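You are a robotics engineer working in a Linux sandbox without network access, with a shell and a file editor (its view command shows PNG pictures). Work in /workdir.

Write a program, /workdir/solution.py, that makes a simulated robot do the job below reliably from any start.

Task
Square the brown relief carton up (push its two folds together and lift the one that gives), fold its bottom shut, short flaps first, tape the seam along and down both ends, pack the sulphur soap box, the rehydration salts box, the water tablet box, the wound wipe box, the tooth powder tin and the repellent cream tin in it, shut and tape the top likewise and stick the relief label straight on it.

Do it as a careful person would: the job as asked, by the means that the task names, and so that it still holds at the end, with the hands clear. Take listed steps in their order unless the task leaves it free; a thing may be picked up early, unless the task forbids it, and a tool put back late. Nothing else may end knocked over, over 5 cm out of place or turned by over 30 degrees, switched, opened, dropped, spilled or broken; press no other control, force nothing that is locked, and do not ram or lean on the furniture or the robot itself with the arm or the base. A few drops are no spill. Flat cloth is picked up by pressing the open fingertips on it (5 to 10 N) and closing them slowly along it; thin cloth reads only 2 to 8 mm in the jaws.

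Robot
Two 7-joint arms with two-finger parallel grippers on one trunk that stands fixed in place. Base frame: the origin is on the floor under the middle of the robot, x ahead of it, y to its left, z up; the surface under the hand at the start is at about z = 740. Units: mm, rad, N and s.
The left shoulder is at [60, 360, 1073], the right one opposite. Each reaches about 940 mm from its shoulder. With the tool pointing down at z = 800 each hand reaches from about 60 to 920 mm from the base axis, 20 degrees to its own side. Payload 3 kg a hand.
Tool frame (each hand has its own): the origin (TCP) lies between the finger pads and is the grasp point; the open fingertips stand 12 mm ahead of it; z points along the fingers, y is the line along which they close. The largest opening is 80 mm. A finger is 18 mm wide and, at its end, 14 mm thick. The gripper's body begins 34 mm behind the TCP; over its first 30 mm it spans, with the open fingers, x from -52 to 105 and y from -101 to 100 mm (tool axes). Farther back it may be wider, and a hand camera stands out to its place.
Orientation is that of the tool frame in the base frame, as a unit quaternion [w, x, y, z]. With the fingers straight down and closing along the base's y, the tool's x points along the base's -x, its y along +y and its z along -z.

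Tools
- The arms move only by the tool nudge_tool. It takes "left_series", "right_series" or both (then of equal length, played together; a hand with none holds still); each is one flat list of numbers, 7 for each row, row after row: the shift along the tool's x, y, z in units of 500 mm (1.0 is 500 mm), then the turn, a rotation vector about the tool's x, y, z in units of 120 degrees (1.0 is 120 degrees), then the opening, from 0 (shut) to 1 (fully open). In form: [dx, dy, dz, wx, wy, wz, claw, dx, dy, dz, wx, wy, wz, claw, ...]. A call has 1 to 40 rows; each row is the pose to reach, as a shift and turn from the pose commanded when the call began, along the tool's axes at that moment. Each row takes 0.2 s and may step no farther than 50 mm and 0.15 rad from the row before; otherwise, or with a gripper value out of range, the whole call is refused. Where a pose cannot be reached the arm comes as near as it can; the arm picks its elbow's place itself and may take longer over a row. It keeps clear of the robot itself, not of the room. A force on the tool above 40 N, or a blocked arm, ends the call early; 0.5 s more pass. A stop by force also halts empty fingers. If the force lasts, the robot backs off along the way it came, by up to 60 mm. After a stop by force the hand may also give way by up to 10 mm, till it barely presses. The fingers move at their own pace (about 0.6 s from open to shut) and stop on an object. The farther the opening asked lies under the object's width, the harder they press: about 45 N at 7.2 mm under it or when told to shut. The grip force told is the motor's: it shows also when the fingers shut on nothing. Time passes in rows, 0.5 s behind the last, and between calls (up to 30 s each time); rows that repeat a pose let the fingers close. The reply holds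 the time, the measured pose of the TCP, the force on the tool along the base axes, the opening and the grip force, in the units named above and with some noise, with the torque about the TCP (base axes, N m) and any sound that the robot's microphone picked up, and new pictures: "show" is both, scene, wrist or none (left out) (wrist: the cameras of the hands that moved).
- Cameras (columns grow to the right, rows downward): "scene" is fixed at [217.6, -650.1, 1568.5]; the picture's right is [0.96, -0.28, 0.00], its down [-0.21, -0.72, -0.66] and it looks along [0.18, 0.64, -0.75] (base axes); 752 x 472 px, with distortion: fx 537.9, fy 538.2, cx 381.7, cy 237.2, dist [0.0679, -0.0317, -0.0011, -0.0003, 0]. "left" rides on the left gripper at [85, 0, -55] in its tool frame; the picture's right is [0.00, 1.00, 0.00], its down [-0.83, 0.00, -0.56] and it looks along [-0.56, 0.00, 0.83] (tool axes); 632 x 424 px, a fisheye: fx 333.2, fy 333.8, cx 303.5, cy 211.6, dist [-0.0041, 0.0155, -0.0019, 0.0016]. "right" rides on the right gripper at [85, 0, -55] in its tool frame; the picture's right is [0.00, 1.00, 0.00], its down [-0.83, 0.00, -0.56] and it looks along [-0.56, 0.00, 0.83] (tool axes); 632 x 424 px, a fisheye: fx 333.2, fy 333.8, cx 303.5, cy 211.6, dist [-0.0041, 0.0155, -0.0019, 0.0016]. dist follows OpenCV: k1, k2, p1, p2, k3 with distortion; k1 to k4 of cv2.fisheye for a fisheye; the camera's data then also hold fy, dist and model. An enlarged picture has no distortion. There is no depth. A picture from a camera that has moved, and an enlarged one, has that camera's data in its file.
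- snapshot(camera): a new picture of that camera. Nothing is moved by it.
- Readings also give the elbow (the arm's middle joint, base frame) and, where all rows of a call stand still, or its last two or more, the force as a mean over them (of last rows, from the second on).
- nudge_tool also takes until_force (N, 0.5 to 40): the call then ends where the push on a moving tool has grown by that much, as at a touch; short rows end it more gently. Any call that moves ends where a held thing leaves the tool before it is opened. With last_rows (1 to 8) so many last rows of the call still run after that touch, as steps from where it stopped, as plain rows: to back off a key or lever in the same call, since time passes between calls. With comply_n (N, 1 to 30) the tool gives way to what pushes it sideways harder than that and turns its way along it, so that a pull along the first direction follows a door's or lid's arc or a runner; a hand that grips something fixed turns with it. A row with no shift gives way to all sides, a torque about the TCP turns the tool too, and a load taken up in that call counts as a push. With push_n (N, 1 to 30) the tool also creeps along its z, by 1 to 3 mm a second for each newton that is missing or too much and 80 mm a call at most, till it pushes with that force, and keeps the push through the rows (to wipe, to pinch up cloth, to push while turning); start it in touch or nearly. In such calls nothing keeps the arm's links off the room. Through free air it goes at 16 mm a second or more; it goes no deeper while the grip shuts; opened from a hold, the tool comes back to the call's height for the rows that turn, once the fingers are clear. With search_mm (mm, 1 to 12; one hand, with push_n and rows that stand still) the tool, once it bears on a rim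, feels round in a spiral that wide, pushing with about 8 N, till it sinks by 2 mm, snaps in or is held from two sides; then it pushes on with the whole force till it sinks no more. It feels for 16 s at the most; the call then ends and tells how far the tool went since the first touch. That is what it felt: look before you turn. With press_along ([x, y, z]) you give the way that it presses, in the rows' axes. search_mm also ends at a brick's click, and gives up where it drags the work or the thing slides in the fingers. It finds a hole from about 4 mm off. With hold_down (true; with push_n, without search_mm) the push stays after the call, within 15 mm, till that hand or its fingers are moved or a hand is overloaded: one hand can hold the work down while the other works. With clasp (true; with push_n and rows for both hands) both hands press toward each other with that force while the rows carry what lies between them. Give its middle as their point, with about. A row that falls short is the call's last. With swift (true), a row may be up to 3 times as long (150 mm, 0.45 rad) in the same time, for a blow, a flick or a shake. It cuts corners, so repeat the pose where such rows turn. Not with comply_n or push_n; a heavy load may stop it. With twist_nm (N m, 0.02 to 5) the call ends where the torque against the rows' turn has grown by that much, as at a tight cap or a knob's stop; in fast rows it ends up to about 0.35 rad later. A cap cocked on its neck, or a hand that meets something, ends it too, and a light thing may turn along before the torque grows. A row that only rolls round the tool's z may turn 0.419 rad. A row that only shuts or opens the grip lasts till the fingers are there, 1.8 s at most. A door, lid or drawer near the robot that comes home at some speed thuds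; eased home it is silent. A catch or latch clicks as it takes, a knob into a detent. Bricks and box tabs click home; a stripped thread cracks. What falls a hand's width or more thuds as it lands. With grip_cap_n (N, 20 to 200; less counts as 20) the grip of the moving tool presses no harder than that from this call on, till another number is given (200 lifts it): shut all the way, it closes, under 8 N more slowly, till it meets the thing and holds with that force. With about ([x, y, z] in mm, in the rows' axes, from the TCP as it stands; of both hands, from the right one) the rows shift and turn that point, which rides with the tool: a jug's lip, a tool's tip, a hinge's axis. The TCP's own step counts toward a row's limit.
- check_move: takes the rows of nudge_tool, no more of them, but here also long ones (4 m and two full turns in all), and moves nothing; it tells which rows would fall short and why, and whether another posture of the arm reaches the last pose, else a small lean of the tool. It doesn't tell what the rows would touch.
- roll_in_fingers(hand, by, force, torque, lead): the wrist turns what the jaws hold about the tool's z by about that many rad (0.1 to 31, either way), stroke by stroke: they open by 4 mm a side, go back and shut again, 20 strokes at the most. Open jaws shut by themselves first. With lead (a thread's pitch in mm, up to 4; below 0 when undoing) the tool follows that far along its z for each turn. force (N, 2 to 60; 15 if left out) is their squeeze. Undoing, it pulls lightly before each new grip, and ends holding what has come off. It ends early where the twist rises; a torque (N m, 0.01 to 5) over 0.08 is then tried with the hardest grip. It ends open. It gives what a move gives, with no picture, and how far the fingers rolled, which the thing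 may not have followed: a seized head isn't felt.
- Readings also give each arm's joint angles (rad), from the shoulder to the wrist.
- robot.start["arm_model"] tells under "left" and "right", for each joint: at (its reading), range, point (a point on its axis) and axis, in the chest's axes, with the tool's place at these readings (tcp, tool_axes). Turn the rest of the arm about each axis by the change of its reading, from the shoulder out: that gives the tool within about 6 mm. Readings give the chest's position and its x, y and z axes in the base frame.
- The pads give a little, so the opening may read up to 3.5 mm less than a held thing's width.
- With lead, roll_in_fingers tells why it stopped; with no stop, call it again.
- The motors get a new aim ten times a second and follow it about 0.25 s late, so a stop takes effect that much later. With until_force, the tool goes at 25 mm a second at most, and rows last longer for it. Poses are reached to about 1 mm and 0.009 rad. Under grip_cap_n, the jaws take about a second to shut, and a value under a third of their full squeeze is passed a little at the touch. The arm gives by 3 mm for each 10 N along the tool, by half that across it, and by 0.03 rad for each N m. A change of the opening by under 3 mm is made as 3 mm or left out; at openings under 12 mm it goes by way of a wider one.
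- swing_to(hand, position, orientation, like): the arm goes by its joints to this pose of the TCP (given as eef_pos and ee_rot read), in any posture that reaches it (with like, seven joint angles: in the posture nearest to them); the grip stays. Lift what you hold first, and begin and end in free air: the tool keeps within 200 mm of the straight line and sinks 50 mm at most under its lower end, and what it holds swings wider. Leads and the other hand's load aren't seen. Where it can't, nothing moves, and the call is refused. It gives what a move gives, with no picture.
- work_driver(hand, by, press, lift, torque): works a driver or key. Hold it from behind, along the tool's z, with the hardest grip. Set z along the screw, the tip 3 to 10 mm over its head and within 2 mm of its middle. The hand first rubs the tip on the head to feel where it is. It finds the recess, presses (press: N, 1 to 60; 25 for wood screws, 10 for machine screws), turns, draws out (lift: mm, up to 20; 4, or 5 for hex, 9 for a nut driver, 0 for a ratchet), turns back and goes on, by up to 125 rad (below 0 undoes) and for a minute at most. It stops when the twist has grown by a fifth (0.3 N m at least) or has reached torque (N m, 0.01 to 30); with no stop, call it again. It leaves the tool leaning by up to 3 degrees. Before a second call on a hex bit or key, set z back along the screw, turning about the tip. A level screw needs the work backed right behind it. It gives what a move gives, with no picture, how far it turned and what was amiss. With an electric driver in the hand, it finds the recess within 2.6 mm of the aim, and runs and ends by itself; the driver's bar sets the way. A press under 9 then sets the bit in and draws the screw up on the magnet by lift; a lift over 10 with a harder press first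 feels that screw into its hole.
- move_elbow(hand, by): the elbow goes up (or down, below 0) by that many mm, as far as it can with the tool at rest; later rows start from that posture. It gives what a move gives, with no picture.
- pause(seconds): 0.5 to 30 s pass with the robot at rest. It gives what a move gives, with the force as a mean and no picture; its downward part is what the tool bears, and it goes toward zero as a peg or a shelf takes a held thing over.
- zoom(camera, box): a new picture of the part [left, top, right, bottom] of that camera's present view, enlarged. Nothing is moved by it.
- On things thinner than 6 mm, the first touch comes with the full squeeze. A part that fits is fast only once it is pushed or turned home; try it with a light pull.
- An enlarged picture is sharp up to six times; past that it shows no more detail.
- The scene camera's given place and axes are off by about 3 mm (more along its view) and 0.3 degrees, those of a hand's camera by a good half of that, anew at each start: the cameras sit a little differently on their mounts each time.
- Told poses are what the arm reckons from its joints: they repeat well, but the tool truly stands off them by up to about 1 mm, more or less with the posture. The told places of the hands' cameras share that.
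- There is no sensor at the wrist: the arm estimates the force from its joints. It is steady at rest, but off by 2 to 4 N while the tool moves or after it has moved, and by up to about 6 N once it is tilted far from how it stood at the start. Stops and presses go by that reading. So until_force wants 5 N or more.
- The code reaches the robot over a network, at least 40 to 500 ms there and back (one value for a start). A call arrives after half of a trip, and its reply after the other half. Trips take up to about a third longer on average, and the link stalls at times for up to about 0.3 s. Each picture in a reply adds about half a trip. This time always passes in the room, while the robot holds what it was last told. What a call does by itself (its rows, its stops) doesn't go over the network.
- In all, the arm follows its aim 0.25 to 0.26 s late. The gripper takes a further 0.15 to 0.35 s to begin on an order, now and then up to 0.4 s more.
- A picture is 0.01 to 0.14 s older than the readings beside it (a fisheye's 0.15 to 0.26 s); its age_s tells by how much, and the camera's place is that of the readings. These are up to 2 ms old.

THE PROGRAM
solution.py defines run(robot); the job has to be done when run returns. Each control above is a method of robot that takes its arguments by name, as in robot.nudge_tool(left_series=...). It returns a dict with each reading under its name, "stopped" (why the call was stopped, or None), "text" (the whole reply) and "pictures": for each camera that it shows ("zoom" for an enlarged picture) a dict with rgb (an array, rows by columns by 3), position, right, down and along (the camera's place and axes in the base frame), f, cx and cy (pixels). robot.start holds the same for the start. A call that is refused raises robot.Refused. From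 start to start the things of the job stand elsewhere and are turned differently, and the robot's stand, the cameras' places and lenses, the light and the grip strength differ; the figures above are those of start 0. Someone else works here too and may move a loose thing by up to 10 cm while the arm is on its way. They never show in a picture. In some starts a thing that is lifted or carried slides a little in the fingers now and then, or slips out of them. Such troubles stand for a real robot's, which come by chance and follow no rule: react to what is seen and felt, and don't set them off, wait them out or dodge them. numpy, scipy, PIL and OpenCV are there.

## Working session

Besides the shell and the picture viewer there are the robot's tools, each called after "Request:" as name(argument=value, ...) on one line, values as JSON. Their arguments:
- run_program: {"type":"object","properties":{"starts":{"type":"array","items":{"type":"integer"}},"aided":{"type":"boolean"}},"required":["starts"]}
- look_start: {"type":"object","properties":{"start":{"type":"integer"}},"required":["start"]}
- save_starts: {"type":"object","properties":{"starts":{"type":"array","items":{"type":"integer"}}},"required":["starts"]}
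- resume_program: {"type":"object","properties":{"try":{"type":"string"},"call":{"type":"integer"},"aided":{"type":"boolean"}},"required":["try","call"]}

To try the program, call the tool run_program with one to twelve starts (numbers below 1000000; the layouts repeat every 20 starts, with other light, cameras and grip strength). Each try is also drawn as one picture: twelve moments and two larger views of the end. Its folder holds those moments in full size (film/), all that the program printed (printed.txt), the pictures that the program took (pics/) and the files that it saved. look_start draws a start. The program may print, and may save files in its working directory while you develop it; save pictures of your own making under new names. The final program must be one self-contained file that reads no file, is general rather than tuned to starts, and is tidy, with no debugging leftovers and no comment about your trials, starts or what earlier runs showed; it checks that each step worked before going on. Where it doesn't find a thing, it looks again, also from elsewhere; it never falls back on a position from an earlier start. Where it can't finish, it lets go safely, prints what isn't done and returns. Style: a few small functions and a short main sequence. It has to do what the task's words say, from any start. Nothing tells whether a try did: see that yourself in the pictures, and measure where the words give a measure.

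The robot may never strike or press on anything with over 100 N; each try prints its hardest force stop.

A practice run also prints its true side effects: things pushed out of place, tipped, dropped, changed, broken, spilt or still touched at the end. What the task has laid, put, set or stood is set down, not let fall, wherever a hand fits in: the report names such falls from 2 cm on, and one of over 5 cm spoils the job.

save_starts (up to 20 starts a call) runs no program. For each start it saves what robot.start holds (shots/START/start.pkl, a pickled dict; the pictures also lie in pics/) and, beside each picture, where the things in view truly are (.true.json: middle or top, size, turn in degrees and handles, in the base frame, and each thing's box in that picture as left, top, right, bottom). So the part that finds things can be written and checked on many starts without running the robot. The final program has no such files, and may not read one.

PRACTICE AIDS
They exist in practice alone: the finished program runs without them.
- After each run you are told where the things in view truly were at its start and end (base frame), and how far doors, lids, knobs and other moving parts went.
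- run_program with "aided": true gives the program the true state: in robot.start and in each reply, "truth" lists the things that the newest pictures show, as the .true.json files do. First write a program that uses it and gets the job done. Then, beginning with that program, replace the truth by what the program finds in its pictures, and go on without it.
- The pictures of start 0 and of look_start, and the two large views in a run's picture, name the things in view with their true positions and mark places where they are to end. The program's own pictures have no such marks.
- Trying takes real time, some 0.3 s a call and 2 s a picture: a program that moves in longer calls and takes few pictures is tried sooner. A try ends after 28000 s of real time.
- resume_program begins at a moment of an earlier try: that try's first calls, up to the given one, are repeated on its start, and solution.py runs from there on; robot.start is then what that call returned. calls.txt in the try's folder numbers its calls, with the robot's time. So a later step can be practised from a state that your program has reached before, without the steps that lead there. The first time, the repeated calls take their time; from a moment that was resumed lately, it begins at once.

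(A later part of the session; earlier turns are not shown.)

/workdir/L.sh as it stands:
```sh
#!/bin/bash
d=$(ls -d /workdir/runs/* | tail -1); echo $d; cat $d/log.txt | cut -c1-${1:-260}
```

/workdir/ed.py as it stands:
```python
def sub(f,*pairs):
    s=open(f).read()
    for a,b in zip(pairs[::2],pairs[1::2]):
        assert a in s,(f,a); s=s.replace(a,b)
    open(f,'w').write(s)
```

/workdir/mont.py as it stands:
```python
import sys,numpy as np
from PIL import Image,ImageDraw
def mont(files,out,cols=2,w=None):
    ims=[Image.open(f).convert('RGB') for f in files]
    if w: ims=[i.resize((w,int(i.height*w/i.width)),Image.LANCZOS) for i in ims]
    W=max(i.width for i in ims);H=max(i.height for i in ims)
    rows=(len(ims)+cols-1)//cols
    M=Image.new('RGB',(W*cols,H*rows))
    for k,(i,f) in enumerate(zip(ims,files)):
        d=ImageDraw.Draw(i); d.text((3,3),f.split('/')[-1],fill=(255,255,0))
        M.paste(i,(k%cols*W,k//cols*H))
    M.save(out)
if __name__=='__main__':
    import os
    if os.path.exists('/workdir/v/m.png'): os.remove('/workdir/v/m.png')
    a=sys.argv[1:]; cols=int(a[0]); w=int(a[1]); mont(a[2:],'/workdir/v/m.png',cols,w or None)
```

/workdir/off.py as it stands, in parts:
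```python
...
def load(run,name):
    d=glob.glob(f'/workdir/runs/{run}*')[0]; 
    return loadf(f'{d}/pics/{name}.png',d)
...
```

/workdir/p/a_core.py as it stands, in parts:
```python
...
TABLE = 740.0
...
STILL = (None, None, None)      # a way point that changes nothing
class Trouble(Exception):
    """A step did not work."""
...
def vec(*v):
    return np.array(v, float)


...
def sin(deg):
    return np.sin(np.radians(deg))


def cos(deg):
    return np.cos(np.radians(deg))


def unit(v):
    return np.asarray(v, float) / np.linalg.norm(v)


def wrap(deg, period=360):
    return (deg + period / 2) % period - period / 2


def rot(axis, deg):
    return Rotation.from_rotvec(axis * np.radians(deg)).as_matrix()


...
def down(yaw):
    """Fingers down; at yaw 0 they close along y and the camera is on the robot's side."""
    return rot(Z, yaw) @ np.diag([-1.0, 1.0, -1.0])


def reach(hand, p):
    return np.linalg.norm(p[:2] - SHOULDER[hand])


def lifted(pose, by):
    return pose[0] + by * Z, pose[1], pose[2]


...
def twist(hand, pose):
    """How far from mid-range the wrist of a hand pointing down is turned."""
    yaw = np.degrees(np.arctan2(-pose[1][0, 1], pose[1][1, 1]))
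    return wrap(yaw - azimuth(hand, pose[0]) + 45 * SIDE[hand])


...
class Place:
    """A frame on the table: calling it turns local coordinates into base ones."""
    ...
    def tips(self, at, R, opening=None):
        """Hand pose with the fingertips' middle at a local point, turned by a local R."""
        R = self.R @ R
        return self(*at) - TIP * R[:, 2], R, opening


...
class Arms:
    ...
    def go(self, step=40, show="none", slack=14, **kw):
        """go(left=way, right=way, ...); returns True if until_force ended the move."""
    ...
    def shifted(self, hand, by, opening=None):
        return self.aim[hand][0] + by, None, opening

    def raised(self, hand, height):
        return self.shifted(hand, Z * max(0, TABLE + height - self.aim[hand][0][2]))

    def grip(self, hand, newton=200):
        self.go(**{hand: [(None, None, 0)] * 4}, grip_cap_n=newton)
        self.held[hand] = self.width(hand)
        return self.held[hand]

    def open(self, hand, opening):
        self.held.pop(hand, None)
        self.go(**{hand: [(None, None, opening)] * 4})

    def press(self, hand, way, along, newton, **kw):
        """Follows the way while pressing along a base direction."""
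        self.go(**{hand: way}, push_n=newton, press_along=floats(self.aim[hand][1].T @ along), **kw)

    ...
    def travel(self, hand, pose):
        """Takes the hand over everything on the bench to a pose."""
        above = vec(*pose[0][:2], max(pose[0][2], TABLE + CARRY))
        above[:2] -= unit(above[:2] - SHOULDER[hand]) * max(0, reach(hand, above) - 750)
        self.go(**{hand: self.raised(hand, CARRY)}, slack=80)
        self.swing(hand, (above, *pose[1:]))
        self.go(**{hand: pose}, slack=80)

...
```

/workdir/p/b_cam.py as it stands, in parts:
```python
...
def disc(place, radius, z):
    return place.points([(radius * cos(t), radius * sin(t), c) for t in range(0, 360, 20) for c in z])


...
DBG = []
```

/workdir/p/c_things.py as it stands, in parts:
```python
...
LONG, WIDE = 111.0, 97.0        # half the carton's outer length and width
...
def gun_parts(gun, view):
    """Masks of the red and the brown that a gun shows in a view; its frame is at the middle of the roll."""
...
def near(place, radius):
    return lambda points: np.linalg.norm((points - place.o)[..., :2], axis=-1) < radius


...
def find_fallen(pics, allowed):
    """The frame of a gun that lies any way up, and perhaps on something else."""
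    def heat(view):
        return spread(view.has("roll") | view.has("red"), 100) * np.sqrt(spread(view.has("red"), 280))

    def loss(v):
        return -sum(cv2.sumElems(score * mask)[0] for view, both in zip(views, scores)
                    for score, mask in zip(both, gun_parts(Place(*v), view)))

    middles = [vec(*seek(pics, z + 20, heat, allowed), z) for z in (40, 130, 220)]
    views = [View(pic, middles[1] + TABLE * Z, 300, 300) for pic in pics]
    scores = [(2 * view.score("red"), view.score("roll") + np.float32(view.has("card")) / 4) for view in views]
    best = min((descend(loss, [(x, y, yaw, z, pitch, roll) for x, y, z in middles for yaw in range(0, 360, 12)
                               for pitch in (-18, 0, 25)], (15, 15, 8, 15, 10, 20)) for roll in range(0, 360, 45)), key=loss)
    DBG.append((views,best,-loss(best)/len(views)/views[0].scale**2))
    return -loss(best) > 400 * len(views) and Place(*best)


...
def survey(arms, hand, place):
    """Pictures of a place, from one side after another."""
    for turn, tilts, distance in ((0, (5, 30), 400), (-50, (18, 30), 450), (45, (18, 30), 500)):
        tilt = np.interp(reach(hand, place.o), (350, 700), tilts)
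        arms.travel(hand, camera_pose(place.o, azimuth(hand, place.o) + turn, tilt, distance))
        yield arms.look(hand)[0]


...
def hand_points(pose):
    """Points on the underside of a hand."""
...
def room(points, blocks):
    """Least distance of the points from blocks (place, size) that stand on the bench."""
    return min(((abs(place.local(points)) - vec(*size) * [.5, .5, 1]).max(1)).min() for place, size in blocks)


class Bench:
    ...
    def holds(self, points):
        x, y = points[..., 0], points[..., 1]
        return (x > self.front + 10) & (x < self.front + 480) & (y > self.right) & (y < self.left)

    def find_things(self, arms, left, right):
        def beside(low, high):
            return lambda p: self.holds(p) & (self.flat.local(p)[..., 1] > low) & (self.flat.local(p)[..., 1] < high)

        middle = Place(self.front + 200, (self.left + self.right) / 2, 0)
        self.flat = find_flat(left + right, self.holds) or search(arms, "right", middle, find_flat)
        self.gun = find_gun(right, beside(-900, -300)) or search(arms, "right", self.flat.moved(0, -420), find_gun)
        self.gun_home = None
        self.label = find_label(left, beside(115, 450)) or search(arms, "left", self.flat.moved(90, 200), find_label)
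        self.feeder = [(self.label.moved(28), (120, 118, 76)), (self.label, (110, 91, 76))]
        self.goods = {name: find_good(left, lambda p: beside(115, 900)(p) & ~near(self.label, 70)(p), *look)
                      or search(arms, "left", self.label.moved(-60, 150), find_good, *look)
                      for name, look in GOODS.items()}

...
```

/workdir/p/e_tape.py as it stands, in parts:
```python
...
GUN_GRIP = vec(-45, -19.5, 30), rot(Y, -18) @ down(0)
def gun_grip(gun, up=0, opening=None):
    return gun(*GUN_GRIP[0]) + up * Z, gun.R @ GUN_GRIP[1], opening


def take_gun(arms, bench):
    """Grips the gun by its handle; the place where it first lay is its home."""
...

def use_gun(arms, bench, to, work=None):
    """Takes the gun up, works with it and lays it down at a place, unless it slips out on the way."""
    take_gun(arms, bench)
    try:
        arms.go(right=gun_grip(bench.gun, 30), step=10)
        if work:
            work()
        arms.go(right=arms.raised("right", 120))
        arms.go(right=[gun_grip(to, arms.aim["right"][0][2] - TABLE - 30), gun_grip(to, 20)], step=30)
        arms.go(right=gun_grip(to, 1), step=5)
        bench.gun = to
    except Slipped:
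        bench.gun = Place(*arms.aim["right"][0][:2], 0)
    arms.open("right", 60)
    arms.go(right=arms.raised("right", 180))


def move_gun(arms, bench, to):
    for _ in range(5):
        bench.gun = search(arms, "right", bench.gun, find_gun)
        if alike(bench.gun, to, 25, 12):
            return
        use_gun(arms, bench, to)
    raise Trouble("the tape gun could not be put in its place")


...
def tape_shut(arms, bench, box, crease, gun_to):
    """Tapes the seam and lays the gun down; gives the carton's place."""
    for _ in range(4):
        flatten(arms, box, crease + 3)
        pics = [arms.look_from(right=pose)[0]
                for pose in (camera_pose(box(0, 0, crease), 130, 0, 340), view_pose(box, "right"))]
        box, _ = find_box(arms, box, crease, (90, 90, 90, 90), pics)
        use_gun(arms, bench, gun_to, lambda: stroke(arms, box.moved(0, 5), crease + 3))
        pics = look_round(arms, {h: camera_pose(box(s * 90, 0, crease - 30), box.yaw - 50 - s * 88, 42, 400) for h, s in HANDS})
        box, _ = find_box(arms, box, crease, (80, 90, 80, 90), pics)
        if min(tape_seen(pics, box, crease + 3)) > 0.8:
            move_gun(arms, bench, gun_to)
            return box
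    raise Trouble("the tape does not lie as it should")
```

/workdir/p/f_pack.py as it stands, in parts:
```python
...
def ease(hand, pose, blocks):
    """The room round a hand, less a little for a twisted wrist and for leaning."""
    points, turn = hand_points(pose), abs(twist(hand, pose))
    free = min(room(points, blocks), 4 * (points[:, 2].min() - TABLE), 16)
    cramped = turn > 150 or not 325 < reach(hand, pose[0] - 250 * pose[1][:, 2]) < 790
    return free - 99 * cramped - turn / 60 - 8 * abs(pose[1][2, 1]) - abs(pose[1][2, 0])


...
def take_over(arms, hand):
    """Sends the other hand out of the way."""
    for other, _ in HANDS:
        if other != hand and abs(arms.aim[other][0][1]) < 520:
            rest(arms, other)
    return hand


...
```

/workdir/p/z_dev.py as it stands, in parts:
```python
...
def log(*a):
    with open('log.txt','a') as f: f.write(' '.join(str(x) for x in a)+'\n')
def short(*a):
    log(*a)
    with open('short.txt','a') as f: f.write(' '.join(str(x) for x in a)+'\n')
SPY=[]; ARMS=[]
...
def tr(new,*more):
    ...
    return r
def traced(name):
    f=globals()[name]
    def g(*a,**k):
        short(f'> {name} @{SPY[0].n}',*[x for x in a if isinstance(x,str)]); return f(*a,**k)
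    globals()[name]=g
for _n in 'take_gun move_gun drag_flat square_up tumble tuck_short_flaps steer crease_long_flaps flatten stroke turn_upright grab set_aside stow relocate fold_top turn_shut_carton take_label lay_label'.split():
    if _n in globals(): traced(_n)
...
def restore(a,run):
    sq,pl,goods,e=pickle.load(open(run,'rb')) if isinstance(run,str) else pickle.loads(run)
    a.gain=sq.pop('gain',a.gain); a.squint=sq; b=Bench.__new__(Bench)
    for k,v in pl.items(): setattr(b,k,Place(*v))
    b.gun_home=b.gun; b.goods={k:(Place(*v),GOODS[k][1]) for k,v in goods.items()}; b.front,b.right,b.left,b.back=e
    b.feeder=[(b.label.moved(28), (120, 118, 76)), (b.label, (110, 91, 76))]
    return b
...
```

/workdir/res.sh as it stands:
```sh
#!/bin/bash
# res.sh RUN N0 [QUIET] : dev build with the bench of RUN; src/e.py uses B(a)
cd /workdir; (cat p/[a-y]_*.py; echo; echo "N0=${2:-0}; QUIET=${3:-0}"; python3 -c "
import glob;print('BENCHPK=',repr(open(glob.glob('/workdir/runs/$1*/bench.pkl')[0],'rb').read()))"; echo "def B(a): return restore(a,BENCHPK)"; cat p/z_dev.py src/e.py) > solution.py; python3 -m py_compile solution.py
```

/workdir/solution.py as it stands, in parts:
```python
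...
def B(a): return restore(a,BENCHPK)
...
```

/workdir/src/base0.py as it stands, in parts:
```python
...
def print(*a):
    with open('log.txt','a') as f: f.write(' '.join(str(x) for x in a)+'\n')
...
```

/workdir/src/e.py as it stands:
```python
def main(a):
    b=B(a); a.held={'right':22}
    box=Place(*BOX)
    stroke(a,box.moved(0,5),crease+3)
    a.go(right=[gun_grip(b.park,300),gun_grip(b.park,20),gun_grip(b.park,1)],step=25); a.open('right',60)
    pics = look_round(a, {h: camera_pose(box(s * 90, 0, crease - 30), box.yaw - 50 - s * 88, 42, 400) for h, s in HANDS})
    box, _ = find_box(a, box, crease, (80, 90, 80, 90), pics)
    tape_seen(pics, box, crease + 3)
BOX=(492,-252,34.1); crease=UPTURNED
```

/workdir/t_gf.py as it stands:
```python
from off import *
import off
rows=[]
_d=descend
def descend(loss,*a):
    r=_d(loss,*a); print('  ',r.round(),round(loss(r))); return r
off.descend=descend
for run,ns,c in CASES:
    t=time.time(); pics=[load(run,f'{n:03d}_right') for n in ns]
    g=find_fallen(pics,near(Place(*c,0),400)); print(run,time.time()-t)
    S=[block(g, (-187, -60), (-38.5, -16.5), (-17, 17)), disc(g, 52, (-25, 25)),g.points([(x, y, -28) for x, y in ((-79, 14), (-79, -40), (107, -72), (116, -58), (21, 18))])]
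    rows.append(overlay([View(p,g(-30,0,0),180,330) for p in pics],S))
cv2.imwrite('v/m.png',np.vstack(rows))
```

View /workdir/v/m.png

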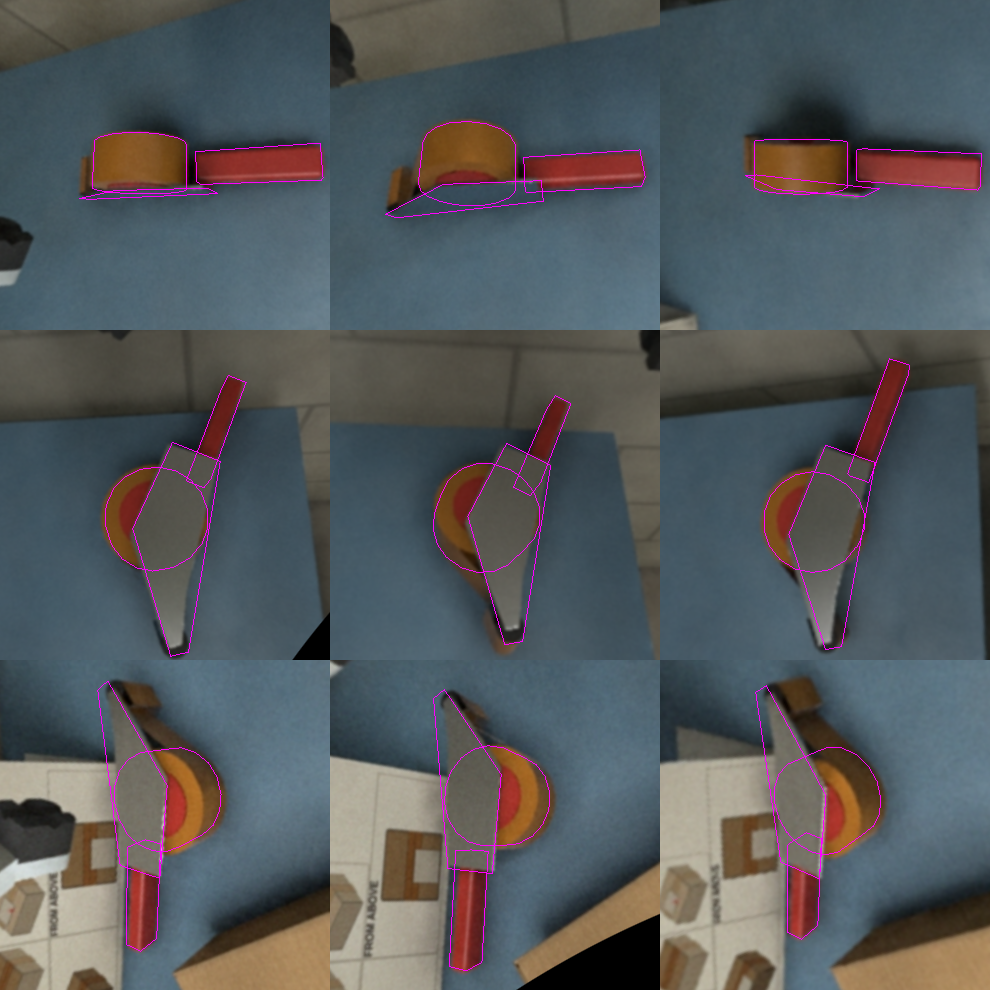

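```bash
cd /workdir && python3 - <<'E'
from ed import sub
sub('p/c_things.py','''    best = min((descend(loss, [(x, y, yaw, z, pitch, roll) for x, y, z in middles for yaw in range(0, 360, 12)
                               for pitch in (-18, 0, 25)], (15, 15, 8, 15, 10, 20)) for roll in range(0, 360, 45)), key=loss)
''','''    best = min((descend(loss, [(x + off * sin(yaw), y - off * cos(yaw), yaw, z, pitch, roll) for x, y, z in middles
                               for yaw in range(0, 360, 10) for off in (-22, 0, 22) for pitch in pitches],
                        (15, 15, 8, 15, 10, 20))
                for roll, pitches in ((0, [0]), (90, [-7]), (135, [0]), (180, [0]), (225, [0]), (270, [-22, 45]))), key=loss)
''','''        self.gun_home = None
''','''        self.gun_home, self.standing = None, []
''')
sub('p/z_dev.py','b.gun_home=b.gun;','b.gun_home=b.gun; b.standing=[];',"take_gun move_gun","take_gun recover_gun drag_gun turn_gun move_gun",
'def traced(name):','''_ff=find_fallen
def find_fallen(pics,allowed):
    g=_ff(pics,allowed); views,best,area=DBG.pop()
    short(f'  fallen@{SPY[0].n}',np.round(best).astype(int).tolist(),int(area),'|',tr(SPY[0].new,'gun')); G=Place(*best); ims=[]
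    for v in views:
        im=np.uint8(np.clip(1.3*cv2.cvtColor(cv2.merge([v.hue,v.sat,v.val]),cv2.COLOR_HSV2BGR),0,255))
        for m in gun_parts(G,v): cv2.drawContours(im,cv2.findContours(np.uint8(m),cv2.RETR_LIST,cv2.CHAIN_APPROX_NONE)[0],-1,(255,0,255),1)
        ims.append(im)
    cv2.imwrite(f'fallen_{SPY[0].n:03d}.jpg',np.hstack(ims)); return g
def traced(name):''')
s=open('p/e_tape.py').read()
a=s.index('def use_gun'); b=s.index('def move_gun')
s=s[:a]+'''def handle_grip(gun, roll, up=0, opening=None):
    """Hand pose on the handle of a fallen gun, from the side that is on top at a given roll."""
    R = gun.R @ rot(X, -roll) @ GUN_GRIP[1]
    return gun(-102, -27.5, 0) - 2 * R[:, 2] + up * Z, R, opening


def drag_gun(arms, gun, to, blocks):
    """Slides a gun that leaves the hand no room toward a place, with the fingertips on its roll."""
    top = disc(gun, 52, (-25, 28))[:, 2].max() - TABLE
    pose = max((Place(*gun.o[:2], yaw).tips((0, 0, top + 8), down(0), 30) for yaw in range(0, 360, 15)),
               key=lambda pose: ease("right", pose, blocks))
    arms.travel("right", lifted(pose, 30))
    arms.go(right=pose, step=8)
    arms.press("right", [STILL] * 8, -Z, 8)
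    arms.press("right", arms.shifted("right", 90 * vec(*unit(to.o[:2] - gun.o[:2]), 0)), -Z, 8, step=8)


def turn_gun(arms, gun, roll, to):
    """Picks the gun up and sets it down leaning, so that it settles a quarter turn nearer to lying flat."""
    arms.travel("right", handle_grip(gun, roll, 70, 70))
    if not arms.go(right=handle_grip(gun, roll), step=5, until_force=10) and arms.grip("right") > 18:
        arms.go(right=arms.shifted("right", 50 * Z), step=10)
        arms.travel("right", handle_grip(Place(*to.o[:2], to.yaw, 140, 0, roll), roll))
        lean = {0: (28, 0, 0), 90: (72, 3, 42), -90: (50, 3, -40), -180: (54, 20, -92)}[roll]
        pose = handle_grip(Place(*to.o[:2], to.yaw, *lean), roll)
        arms.go(right=lifted(pose, 40), step=15)
        arms.go(right=pose, step=3, until_force=7)
    arms.open("right", 60)
    arms.go(right=arms.shifted("right", -60 * arms.aim["right"][1][:, 2]), step=10)


def recover_gun(arms, bench):
    """After a slip, finds the gun and brings it to lie flat where it can be gripped."""
    take_over(arms, "right")
    clear = Place(bench.front + 230, bench.right + 230, -45)
    blocks = bench.standing + [(Place(bench.back + dx, bench.label.o[1] - 170, 0), (200, 660, h))
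                               for dx, h in ((65, 80), (100, 300))]
    places = [Place(*arms.aim["right"][0][:2], 0), clear, bench.spot]
    for _ in range(10):
        gun = find_fallen(list(survey(arms, "right", places[0])), lambda p: bench.holds(p) & near(places[0], 380)(p))
        if not gun or not near(places[0], 120)(gun.o):
            places = [Place(*gun.o[:2], 0), *places] if gun else places[1:] + places[:1]
            continue
        roll = int(wrap(90 * round(gun.roll / 90)))
        pose = handle_grip(gun, roll, 0, 70)
        if room(hand_points(pose), blocks) < 5 or not 300 < reach("right", pose[0]) < 780:
            drag_gun(arms, gun, clear, blocks)
        elif gun.R[2, 2] < 0.95 or gun.z > 48 or abs(twist("right", pose)) > 100:
            turn_gun(arms, gun, roll, clear)
            places.insert(0, clear)
        else:
            bench.gun = Place(*gun(-34, -8, 0)[:2], wrap(gun.yaw))
            return
    raise Trouble("the tape gun fell and could not be laid flat again")


def use_gun(arms, bench, to, work=None):
    """Takes the gun up, works with it and lays it down at a place, unless it slips out on the way."""
    take_gun(arms, bench)
    try:
        arms.go(right=gun_grip(bench.gun, 30), step=10)
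        if work:
            work()
        arms.go(right=[gun_grip(to, arms.aim["right"][0][2] - TABLE - 30), gun_grip(to, 20)], step=30)
        arms.go(right=gun_grip(to, 1), step=5)
        arms.open("right", 60)
        bench.gun = to
    except Slipped:
        arms.open("right", 60)
        recover_gun(arms, bench)
    arms.go(right=arms.raised("right", 180))


'''+s[b:]
s=s.replace('''        use_gun(arms, bench, gun_to, lambda''','''        bench.standing = [(box, (2 * LONG, 2 * WIDE, crease))]
        use_gun(arms, bench, gun_to, lambda''')
open('p/e_tape.py','w').write(s)
E
python3 t_gf.py
cat > src/rg.py <<'E'
def main(a):
    b=B(a)
    b.standing=STANDING
    a.open('right',60)
    recover_gun(a,b)
    move_gun(a,b,b.park)
    log('DONE')
E
(cat src/rg.py; echo "STANDING=[(Place(484,-196,33),(222,194,186))]") > src/e.py; ./res.sh 100_start7 121; sed -n 119,124p runs/100_start7/calls.txt | cut -c1-120
```

```text
   [ 620. -605.  359.   60.   -7.   90.] -7636
   [ 620. -605.  359.   59.   -7.   91.] -7634
   [ 620. -605.   -0.   58.   -7.   92.] -7629
   [ 621. -604.   -0.   59.   -6.   92.] -7630
   [ 620. -614.  358.   57.  -27.  259.] -6980
   [ 622. -616.  357.   54.  -27.  257.] -6975
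100_start5 7.419636249542236
   [ 385. -676.   49.   26.   -4.    3.] -1382
   [ 390. -679.   66.   25.    6.  156.] -3289
   [ 386. -674.   69.   30.   -1.  169.] -3372
   [ 384. -672.   71.   33.   -3.  171.] -3332
   [ 390. -679.   58.   60.  -20.  254.] -1137
   [ 396. -684.   57.   43.  -16.  253.] -1200
100_start7 6.218467473983765
   [ 667. -422.  242.   23.   -2.   -3.] -2417
   [ 665. -425.  264.   31.   -4.  179.] -4055
   [ 664. -425.  264.   31.   -4.  179.] -4060
   [ 665. -426.  264.   30.   -5.  179.] -4058
   [ 664. -426.  265.   32.   -4.  179.] -4055
   [ 659. -407.  242.    1.   -6.  289.] -2072
100_start10 6.617844343185425
119 329.8 s nudge_tool
120 332.7 s nudge_tool
121 334.2 s swing_to
122 337.1 s nudge_tool
123 338.0 s nudge_tool
124 342.2 s nudge_tool
```

Request:
resume_program(try="100_start7", call=121, aided=true)

```text
start 7: the program ran to its end; ended at 485 s after 70 calls; force stops 0; side effects: relief gun is still touched; picture: runs/105_start7/film.png
truly, at the start (base frame, mm): brown relief carton middle [403.0, -85.0, 742.0], turned -90.0 degrees; sulphur soap box middle [428.0, 329.0, 754.0], turned 153.0 degrees; brown relief carton inside top [363.0, -85.0, 838.0], turned -90.0 degrees; rehydration salts box middle [383.0, 220.0, 756.0], turned -88.0 degrees; water tablet box middle [270.0, 140.0, 752.0], turned -107.0 degrees; wound wipe box middle [401.0, 85.0, 755.0], turned -57.0 degrees; tooth powder tin middle [337.0, 305.0, 757.0], turned 45.0 degrees; repellent cream tin middle [646.0, 223.0, 754.0], turned 97.0 degrees; relief label middle [516.0, 116.0, 815.0], turned -90.0 degrees; label feeder middle [544.0, 116.0, 777.0], turned -90.0 degrees; carton leaflet middle [757.0, -180.0, 873.0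], turned -90.0 degrees; brown relief carton left top flap middle [493.0, -70.0, 749.0], turned to 0.0 degrees (shut 90.0, open 0.0); brown relief carton front top flap middle [497.0, -85.0, 742.0], turned to 0.0 degrees (shut 90.0, open 0.0); brown relief carton back top flap middle [497.0, -275.0, 752.0], turned to 0.0 degrees (shut 90.0, open 0.0); brown relief carton right top flap middle [493.0, -290.0, 745.0], turned to -0.0 degrees (shut 90.0, open 0.0); brown relief carton left wall middle [403.0, -70.0, 749.0], turned to 2.0 degrees (shut 90.0, open 0.0)
truly, at the end (base frame, mm): brown relief carton middle [429.0, -115.0, 881.0], turned -147.0 degrees; sulphur soap box middle [428.0, 329.0, 754.0], turned 153.0 degrees; rehydration salts box middle [383.0, 220.0, 756.0], turned -88.0 degrees; water tablet box middle [270.0, 140.0, 752.0], turned -107.0 degrees; wound wipe box middle [365.0, 130.0, 755.0], turned -55.0 degrees; tooth powder tin middle [337.0, 305.0, 757.0], turned 45.0 degrees; repellent cream tin middle [646.0, 223.0, 754.0], turned 97.0 degrees; relief label middle [516.0, 116.0, 815.0], turned -90.0 degrees; red tape gun middle [421.0, -557.0, 869.0], turned -45.0 degrees; brown relief carton right wall middle [390.0, -256.0, 881.0], turned to 91.1 degrees (shut 90.0, open 0.0); brown relief carton right top flap middle [390.0, -256.0, 792.0], turned to -0.0 degrees (shut 90.0, open 0.0); brown relief carton back wall middle [538.0, -275.0, 881.0], turned to 88.9 degrees (shut 90.0, open 0.0); brown relief carton right bottom flap middle [430.0, -229.0, 924.0], turned to 89.4 degrees (shut 90.0, open 0.0); brown relief carton back top flap middle [538.0, -274.0, 788.0], turned to 1.1 degrees (shut 90.0, open 0.0); brown relief carton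 back bottom flap middle [517.0, -243.0, 956.0], turned to 53.6 degrees (shut 90.0, open 0.0); brown relief carton front bottom flap middle [451.0, -148.0, 956.0], turned to 53.6 degrees (shut 90.0, open 0.0)
truly, parts that move: brown relief carton left top flap turns from 90 (shut) to 0 (open) degrees: 0 at the start, 0 to 0 on the way, -0 at the end; brown relief carton front top flap turns from 90 (shut) to 0 (open) degrees: 0 at the start, 0 to 1 on the way, 1 at the end; brown relief carton back top flap turns from 90 (shut) to 0 (open) degrees: 0 at the start, 0 to 1.1 on the way, 1.1 at the end; brown relief carton right top flap turns from 90 (shut) to 0 (open) degrees: -0 at the start, -0 to -0 on the way, -0 at the end; brown relief carton left wall turns from 90 (shut) to 0 (open) degrees: 2 at the start, 2 to 135 on the way, 91.2 at the end; brown relief carton back wall turns from 90 (shut) to 0 (open) degrees: 178 at the start, 45 to 178 on the way, 88.9 at the end; brown relief carton right wall turns from 90 (shut) to 0 (open) degrees: 2 at the start, 2 to 135 on the way, 91.1 at the end; brown relief carton back bottom flap turns from 90 (shut) to 0 (open) degrees: 0 at the start, 0 to 90.2 on the way, 53.6 at the end
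```

```bash
cd /workdir && ./L.sh 200
```

```text
/workdir/runs/105_start7
122[337] r[397,-646,1026] F[-1,0,-1] q[-1.0,-0.4,0.3,2.6,0.4,0.7,-1.0] 
> recover_gun @122
123[338] l[426,-230,1002] F[2,-1,-1] q[0.7,0.4,0.4,1.9,-0.9,0.7,1.3] 
124[342]S l[450,540,1100] F[2,0,2] q[-0.4,-0.4,-0.0,2.4,-0.0,1.1,-0.4] 
125[343] l[450,539,1100] F[2,0,2] q[-0.4,-0.4,-0.0,2.4,-0.0,1.1,-0.4] 
126[344] r[396,-646,1025] F[-1,1,-2] q[-1.0,-0.4,0.3,2.6,0.4,0.7,-1.0] 
127[346]S r[392,-640,1060] F[-1,1,1] q[-0.7,-0.2,-0.0,2.3,0.0,1.3,0.0] 
128[348] r[392,-640,1060] F[-1,1,1] q[-0.7,-0.2,-0.0,2.3,-0.0,1.3,0.0] 
129[349] r[392,-640,1060] F[-1,1,0] q[-0.7,-0.2,-0.0,2.3,-0.0,1.3,0.0] 
130[350] r[392,-640,1060] F[-1,1,1] q[-0.7,-0.2,-0.0,2.3,-0.0,1.3,0.0] 
131[352]S r[399,-565,1100] F[0,-1,-2] q[-0.6,-0.5,0.0,2.5,0.1,1.2,1.0] 
132[353] r[400,-566,1100] F[0,-1,-2] q[-0.6,-0.5,0.0,2.5,0.1,1.2,1.0] 
133[354] r[400,-566,1100] F[0,-1,-2] q[-0.6,-0.5,0.0,2.5,0.1,1.2,1.0] 
134[355] r[400,-566,1100] F[0,-1,-2] q[-0.6,-0.5,0.0,2.5,0.1,1.2,1.0] 
135[358]S r[301,-655,1147] F[1,1,0] q[-0.8,-0.5,-0.0,2.4,-0.1,1.3,-0.9] 
136[359] r[300,-655,1146] F[0,1,-1] q[-0.8,-0.5,-0.0,2.4,-0.1,1.3,-0.9] 
137[360] r[300,-655,1146] F[0,1,-1] q[-0.8,-0.5,-0.0,2.4,-0.1,1.3,-0.9] 
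  fallen@137 [385, -673, 70, 30, -3, 170] 4482 | [364,-706,767] y69 t176
> turn_gun @137
138[367] r[300,-655,1146] F[0,1,-1] q[-0.8,-0.5,-0.0,2.4,-0.1,1.3,-0.9] 
139[370]S r[325,-760,1010] F[-1,0,-1] q[-0.7,-0.1,-0.4,2.3,0.4,1.1,-2.6] 
140[372] r[324,-760,832] F[0,1,0] q[-0.7,0.3,-0.3,2.3,0.8,0.8,-2.9] 
141[376] r[325,-761,763] F[-1,0,0] q[-0.8,0.5,-0.3,2.3,0.9,0.7,-3.1] in row 14 (right hand): the force on the tool changed by as much as was asked; the commanded pose now lies on the row's li
142[378] r[325,-760,763] F[-1,-1,0] q[-0.8,0.5,-0.3,2.3,0.9,0.7,-3.1] 
143[380] r[308,-777,818] F[-1,1,-2] q[-0.8,0.4,-0.3,2.3,0.8,0.8,-3.0] 
144[382] r[308,-777,1009] F[-1,0,-1] q[-0.7,-0.0,-0.4,2.3,0.4,1.1,-2.6] 
145[386]S r[440,-576,1060] F[0,0,-1] q[-0.6,-0.2,0.0,2.3,0.0,1.3,-0.0] 
146[387] r[440,-576,1060] F[0,0,-1] q[-0.5,-0.2,0.0,2.3,0.0,1.3,-0.0] 
147[388] r[440,-576,1060] F[0,0,-1] q[-0.5,-0.2,0.0,2.3,0.0,1.3,-0.0] 
148[389] r[440,-576,1060] F[0,0,-1] q[-0.5,-0.2,0.0,2.3,0.0,1.3,-0.0] 
149[392]S r[436,-501,1100] F[0,1,0] q[-0.4,-0.5,0.0,2.5,0.0,1.2,1.0] 
150[393] r[435,-501,1100] F[0,1,0] q[-0.4,-0.5,0.0,2.5,0.0,1.2,1.0] 
151[394] r[435,-501,1100] F[0,1,0] q[-0.4,-0.5,0.0,2.5,0.0,1.2,1.0] 
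152[395] r[435,-501,1100] F[0,1,0] q[-0.4,-0.5,0.0,2.5,0.0,1.2,1.0] 
153[398]S r[354,-609,1146] F[-2,0,-1] q[-0.7,-0.5,-0.0,2.4,-0.1,1.3,-0.9] 
154[399] r[353,-608,1147] F[-1,0,1] q[-0.7,-0.5,-0.0,2.4,-0.1,1.3,-0.9] 
155[400] r[354,-608,1147] F[-1,0,1] q[-0.7,-0.5,-0.0,2.4,-0.1,1.3,-0.9] 
  fallen@155 [385, -673, 70, 31, -3, 171] 4026 | [364,-706,767] y69 t176
> turn_gun @155
156[407] r[354,-608,1147] F[-1,0,0] q[-0.7,-0.5,-0.0,2.4,-0.1,1.3,-0.9] 
157[410]S r[325,-761,1010] F[0,3,-1] q[-0.7,-0.0,-0.4,2.3,0.4,1.1,-2.6] 
158[412] r[325,-760,833] F[0,0,1] q[-0.7,0.3,-0.3,2.3,0.7,0.8,-2.9] 
159[416] r[326,-760,763] F[-2,1,-1] q[-0.8,0.5,-0.2,2.3,0.9,0.7,-3.0] 
160[418] r[326,-761,763] F[0,1,1] w21.8 q[-0.8,0.5,-0.3,2.3,0.9,0.7,-3.0] 
161[420] r[325,-760,812] F[-2,2,-6] w21.8 q[-0.8,0.4,-0.3,2.3,0.8,0.7,-2.9] 
162[422] r[324,-760,1011] F[0,0,-4] w21.8 q[-0.7,-0.1,-0.4,2.3,0.4,1.1,-2.6] 
163[427]S r[397,-490,1010] F[0,1,-6] w21.8 q[-0.1,-0.7,-0.3,2.9,-0.5,0.6,0.8] 
164[429] r[397,-490,880] F[-1,0,-5] w21.8 q[-0.4,-0.2,-0.1,2.9,-1.0,0.1,1.3] 
165[432] r[388,-521,895] F[0,0,-7] w21.8 q[0.4,-1.5,-2.1,2.9,-0.4,0.3,0.1] 
166[436] r[388,-522,855] F[1,0,-5] w21.8 q[0.4,-1.5,-2.2,2.9,-0.4,0.3,0.0] 
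167[438] r[388,-522,855] F[2,1,-1] q[0.4,-1.5,-2.2,2.9,-0.4,0.3,0.0] 
168[440] r[335,-549,863] F[2,0,-3] q[0.2,-1.4,-2.2,2.9,-0.4,0.5,0.0] 
169[441] r[335,-548,1010] F[1,1,-2] q[0.0,-1.5,-1.7,3.0,-0.2,0.6,0.3] 
170[445]S r[440,-576,1059] F[-2,0,0] q[-0.5,-0.2,-0.0,2.3,-0.0,1.3,0.0] 
171[446] r[440,-576,1060] F[-2,0,1] q[-0.5,-0.2,-0.0,2.3,-0.0,1.3,0.0] 
172[447] r[440,-576,1060] F[-2,0,1] q[-0.5,-0.2,-0.0,2.3,-0.0,1.3,0.0] 
173[448] r[440,-576,1060] F[-2,0,1] q[-0.5,-0.2,-0.0,2.3,-0.0,1.3,0.0] 
174[451]S r[435,-502,1100] F[-1,1,-1] q[-0.4,-0.5,0.0,2.5,0.0,1.2,1.0] 
175[452] r[435,-502,1100] F[-1,0,-1] q[-0.4,-0.5,0.0,2.5,0.1,1.2,1.0] 
176[453] r[435,-502,1100] F[-1,0,-1] q[-0.4,-0.5,0.0,2.5,0.1,1.2,1.0] 
177[454] r[435,-502,1100] F[-1,0,-1] q[-0.4,-0.5,0.0,2.5,0.1,1.2,1.0] 
178[457]S r[354,-608,1147] F[0,0,-3] q[-0.7,-0.5,-0.0,2.4,-0.0,1.3,-0.9] 
179[458] r[354,-609,1147] F[0,0,-1] q[-0.7,-0.5,-0.0,2.4,-0.1,1.3,-0.9] 
180[459] r[354,-609,1147] F[0,0,-1] q[-0.7,-0.5,-0.0,2.4,-0.1,1.3,-0.9] 
  fallen@180 [455, -580, 340, 52, 48, 269] 10349 | [438,-572,827] y-20 t90
> turn_gun @180
181[466] r[354,-609,1147] F[0,0,-1] q[-0.7,-0.5,-0.0,2.4,-0.1,1.3,-0.9] 
182[468]S r[411,-563,1010] F[0,0,1] q[-0.5,-0.0,0.1,2.2,-0.1,1.4,-0.1] 
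183[470] r[410,-563,958] F[-2,0,0] q[-0.5,0.0,0.0,2.3,-0.1,1.3,-0.1] 
184[473] r[410,-563,888] F[0,0,0] q[-0.5,0.2,0.0,2.3,-0.1,1.2,-0.1] 
185[475] r[410,-563,888] F[0,0,0] w33.9 q[-0.5,0.2,0.0,2.3,-0.1,1.2,-0.1] 
186[477] r[410,-563,937] F[0,1,-5] w33.9 q[-0.5,0.1,0.0,2.3,-0.1,1.3,-0.1] 
187[478] r[410,-563,1010] F[0,1,-5] w33.9 q[-0.5,-0.0,0.0,2.2,-0.1,1.5,-0.1] 
188[481]S r[378,-509,1009] F[-2,0,-6] w33.9 q[-0.1,-0.7,-0.3,2.9,-0.5,0.7,0.8] 
189[483] r[377,-511,910] F[-1,-1,-6] w33.9 q[-0.3,-0.3,-0.3,3.0,-0.8,0.2,1.0] 
190[485] r[371,-517,890] F[-1,2,-5] w33.9 q[0.3,-0.3,-1.2,3.0,-0.8,-0.1,0.8] 
   190 TEXT ["right hand out of reach, approached as far as the arm can: row 4 (row 4: the arm would meet the robot's body; short by 8.0 mm and 0.122 rad)"]
TROUBLE 190 a pose was out of reach ['recover_gun:951', 'turn_gun:928']
```

```bash
cd /workdir && python3 - <<'E'
import json,glob
for s in range(20):
    T={}
    for f in glob.glob(f'shots/{s}/pics/*.true.json')+glob.glob(f'runs/*_start{s}/truth.json'):
        d=json.load(open(f)); d=d if isinstance(d,list) else (d.get('things') or list(d.values()))
        for t in d:
            if isinstance(t,dict) and 'name' in t and t['name'] not in T: T[t['name']]=t
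    l=T.get('carton leaflet'); lab=T.get('relief label'); g=T.get('red tape gun')
    print(s,l and (l['centre'],l['size'],l['yaw']),lab and lab['centre'][:2],g and (g['centre'][:2],g['yaw']))
E
```

```text
0 None [541.0, 164.0] ([439.0, -458.0], 0.0)
1 None [453.0, 59.0] ([428.0, -589.0], 7.0)
2 None [655.0, -25.0] ([568.0, -609.0], -14.0)
3 ([757.0, -180.0, 873.0], [420.0, 193.0, 265.0], -90.0) [516.0, 116.0] ([427.0, -501.0], 2.0)
4 None [639.0, 122.0] ([579.0, -460.0], -22.0)
5 None [682.0, 171.0] ([616.0, -495.0], -2.0)
6 None [639.0, 7.0] ([551.0, -628.0], -7.0)
7 ([757.0, -180.0, 873.0], [420.0, 193.0, 265.0], -90.0) [516.0, 116.0] ([427.0, -501.0], 2.0)
8 ([757.0, -330.0, 873.0], [420.0, 193.0, 265.0], -90.0) [516.0, -34.0] ([427.0, -651.0], 2.0)
9 ([857.0, -230.0, 873.0], [420.0, 193.0, 265.0], -90.0) [616.0, 66.0] ([527.0, -551.0], 2.0)
10 None [586.0, 12.0] ([557.0, -636.0], 6.0)
11 ([757.0, -230.0, 873.0], [420.0, 193.0, 265.0], -90.0) [516.0, 66.0] ([427.0, -551.0], 2.0)
12 ([772.0, -321.0, 873.0], [420.0, 193.0, 265.0], -101.0) [508.0, 59.0] ([409.0, -592.0], -13.0)
13 None [628.0, 98.0] ([537.0, -512.0], -16.0)
14 None [634.0, 172.0] ([604.0, -487.0], 30.0)
15 None [626.0, -37.0] None
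16 None [666.0, 116.0] ([577.0, -501.0], 2.0)
17 ([757.0, -280.0, 873.0], [420.0, 193.0, 265.0], -90.0) [516.0, 16.0] ([427.0, -601.0], 2.0)
18 None [716.0, 16.0] None
19 None [744.0, 12.0] ([613.0, -582.0], 12.0)
```

```bash
cd /workdir && python3 - <<'E'
from ed import sub
sub('p/e_tape.py','''    if not arms.go(right=handle_grip(gun, roll), step=5, until_force=10) and arms.grip("right") > 18:
''','''    arms.go(right=handle_grip(gun, roll), step=5, until_force=10)
    if arms.grip("right") > 18:
''','gun(-102, -27.5, 0)','gun(-106, -27.5, 0)','''    clear = Place(bench.front + 230, bench.right + 230, -45)
    blocks = bench.standing + [(Place(bench.back + dx, bench.label.o[1] - 170, 0), (200, 660, h))
                               for dx, h in ((65, 80), (100, 300))]
''','''    clear = Place(570, bench.right + 220, -45)
    leaflet = [(Place(bench.back + dx, bench.label.o[1] - 340, 0), (200, 520, h)) for dx, h in ((40, 80), (70, 270))]
    blocks = bench.standing + leaflet
''')
E
(cat src/rg.py; echo "STANDING=[(Place(484,-196,33),(222,194,186))]") > src/e.py; ./res.sh 100_start7 121
```

```text
(no output)
```

Request:
resume_program(try="100_start7", call=121, aided=true)

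```text
start 7: the program ran to its end; ended at 686 s after 173 calls; force stops 0; side effects: relief gun is still touched; picture: runs/106_start7/film.png
truly, at the start (base frame, mm): brown relief carton middle [403.0, -85.0, 742.0], turned -90.0 degrees; sulphur soap box middle [428.0, 329.0, 754.0], turned 153.0 degrees; brown relief carton inside top [363.0, -85.0, 838.0], turned -90.0 degrees; rehydration salts box middle [383.0, 220.0, 756.0], turned -88.0 degrees; water tablet box middle [270.0, 140.0, 752.0], turned -107.0 degrees; wound wipe box middle [401.0, 85.0, 755.0], turned -57.0 degrees; tooth powder tin middle [337.0, 305.0, 757.0], turned 45.0 degrees; repellent cream tin middle [646.0, 223.0, 754.0], turned 97.0 degrees; relief label middle [516.0, 116.0, 815.0], turned -90.0 degrees; label feeder middle [544.0, 116.0, 777.0], turned -90.0 degrees; carton leaflet middle [757.0, -180.0, 873.0], turned -90.0 degrees; brown relief carton left top flap middle [493.0, -70.0, 749.0], turned to 0.0 degrees (shut 90.0, open 0.0); brown relief carton front top flap middle [497.0, -85.0, 742.0], turned to 0.0 degrees (shut 90.0, open 0.0); brown relief carton back top flap middle [497.0, -275.0, 752.0], turned to 0.0 degrees (shut 90.0, open 0.0); brown relief carton right top flap middle [493.0, -290.0, 745.0], turned to -0.0 degrees (shut 90.0, open 0.0); brown relief carton left wall middle [403.0, -70.0, 749.0], turned to 2.0 degrees (shut 90.0, open 0.0)
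truly, at the end (base frame, mm): brown relief carton middle [354.0, -143.0, 881.0], turned -152.0 degrees; brown relief carton inside top [400.0, -228.0, 921.0], turned -152.0 degrees; rehydration salts box middle [383.0, 220.0, 756.0], turned -88.0 degrees; water tablet box middle [270.0, 140.0, 752.0], turned -107.0 degrees; wound wipe box middle [365.0, 130.0, 755.0], turned -55.0 degrees; tooth powder tin middle [337.0, 305.0, 757.0], turned 45.0 degrees; relief label middle [516.0, 116.0, 815.0], turned -90.0 degrees; red tape gun middle [586.0, -491.0, 822.0], turned -94.0 degrees; brown relief carton back wall middle [442.0, -315.0, 881.0], turned to 91.2 degrees (shut 90.0, open 0.0); brown relief carton back top flap middle [442.0, -314.0, 788.0], turned to 1.0 degrees (shut 90.0, open 0.0); brown relief carton back bottom flap middle [424.0, -281.0, 956.0], turned to 53.3 degrees (shut 90.0, open 0.0); brown relief carton left bottom flap middle [454.0, -198.0, 924.0], turned to 88.7 degrees (shut 90.0, open 0.0); brown relief carton left top flap middle [497.0, -176.0, 792.0], turned to -0.0 degrees (shut 90.0, open 0.0); brown relief carton right bottom flap middle [342.0, -260.0, 924.0], turned to 88.9 degrees (shut 90.0, open 0.0); brown relief carton right wall middle [299.0, -282.0, 881.0], turned to 88.8 degrees (shut 90.0, open 0.0); brown relief carton right top flap middle [299.0, -281.0, 792.0], turned to -0.0 degrees (shut 90.0, open 0.0)
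truly, parts that move: brown relief carton left top flap turns from 90 (shut) to 0 (open) degrees: 0 at the start, 0 to 0 on the way, -0 at the end; brown relief carton front top flap turns from 90 (shut) to 0 (open) degrees: 0 at the start, 0 to 1.3 on the way, 1.3 at the end; brown relief carton back top flap turns from 90 (shut) to 0 (open) degrees: 0 at the start, 0 to 6.4 on the way, 1 at the end; brown relief carton right top flap turns from 90 (shut) to 0 (open) degrees: -0 at the start, -0 to -0 on the way, -0 at the end; brown relief carton left wall turns from 90 (shut) to 0 (open) degrees: 2 at the start, 2 to 91.1 on the way, 88.8 at the end; brown relief carton right bottom flap turns from 90 (shut) to 0 (open) degrees: 90 at the start, 88.9 to 90 on the way, 88.9 at the end; brown relief carton right wall turns from 90 (shut) to 0 (open) degrees: 91.2 at the start, 88.8 to 91.2 on the way, 88.8 at the end; brown relief carton front bottom flap turns from 90 (shut) to 0 (open) degrees: 90.2 at the start, 53.1 to 90.2 on the way, 53.1 at the end
```

```bash
cd /workdir && ./L.sh 150 | grep -E "w[0-9]|^[ >A-Z]|DONE" 
```

```text
   122 TEXT ['heard: thud']
> recover_gun @122
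  fallen@137 [721, -219, 283, 60, -21, -56] 3022 | 
  fallen@149 [699, -226, 278, 65, -23, -71] 6106 | [683,-190,789] y-85 t90
> drag_gun @149
  fallen@167 [700, -224, 277, 57, -20, 286] 7612 | [683,-187,789] y-86 t90
> drag_gun @167
  fallen@185 [668, -273, 275, 55, -21, -75] 8083 | [654,-235,789] y-87 t90
> drag_gun @185
  fallen@203 [671, -265, 270, 55, -20, -75] 8349 | [661,-227,789] y-93 t90
> drag_gun @203
  fallen@221 [671, -256, 270, 53, -20, -77] 8279 | [662,-217,789] y-93 t90
> drag_gun @221
  fallen@239 [639, -301, 267, 59, -22, 275] 8922 | [640,-261,789] y-93 t90
> drag_gun @239
  fallen@257 [637, -353, 267, 54, 25, 280] 11462 | [632,-324,817] y-94 t90
  fallen@269 [648, -354, 282, 54, 44, 121] 12116 | [632,-324,817] y-94 t90
> drag_gun @269
  fallen@287 [606, -437, 267, 52, 25, 275] 11990 | [605,-408,817] y-94 t90
> drag_gun @287
TROUBLE 293 the tape gun fell and could not be laid flat again ['recover_gun:957']
```

```bash
cd /workdir && ./L.sh 150 | sed -n '2,6p;34,44p'; sed -n 119,124p runs/106_start7/calls.txt; python3 mont.py 1 900 runs/106_start7/fallen_149.jpg runs/106_start7/fallen_221.jpg runs/106_start7/fallen_269.jpg
```

```text
122[340] r[636,-329,1214] F[2,0,0] q[-0.7,0.7,0.6,1.2,0.7,2.1,1.2] 
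   122 TEXT ['heard: thud']
> recover_gun @122
123[341] l[427,-230,1002] F[2,1,0] q[0.7,0.4,0.4,1.8,-0.9,0.7,1.3] 
124[344]S l[450,540,1100] F[3,1,0] q[-0.4,-0.4,-0.0,2.4,-0.0,1.1,-0.4] 
> drag_gun @149
150[394] r[637,-348,1129] F[0,0,0] q[0.1,0.0,-0.1,1.9,0.1,1.2,-1.0] 
151[397]S r[700,-226,1010] F[0,1,0] q[0.3,0.4,-0.1,1.7,0.0,1.1,0.2] 
152[399] r[700,-226,912] F[-1,1,-1] q[0.3,0.5,-0.1,1.8,0.0,0.8,0.2] 
153[400] r[700,-226,886] F[-2,2,4] q[0.3,0.5,-0.1,1.8,0.1,0.8,0.2] 
154[402] r[700,-226,882] F[-2,0,8] q[0.3,0.6,-0.1,1.8,0.1,0.8,0.2] 
155[406] r[670,-311,869] F[-1,1,0] q[0.2,0.5,-0.1,2.0,0.1,0.7,0.0] 
156[407] r[669,-312,1012] F[-1,1,-2] q[0.2,0.2,-0.1,1.9,0.0,1.0,0.1] 
157[408]S r[623,-240,1044] F[0,1,-1] q[0.2,0.1,-0.0,2.1,0.0,0.9,0.0] 
158[410] r[623,-241,1044] F[-1,1,-1] q[0.2,0.1,-0.0,2.1,0.0,0.9,-0.0] 
159[411] r[623,-241,1044] F[-1,1,-1] q[0.2,0.1,-0.0,2.1,0.0,0.9,-0.0] 
119 329.8 s nudge_tool
120 332.7 s nudge_tool
121 336.9 s swing_to
122 339.6 s nudge_tool
123 340.8 s nudge_tool
124 344.1 s swing_to
```

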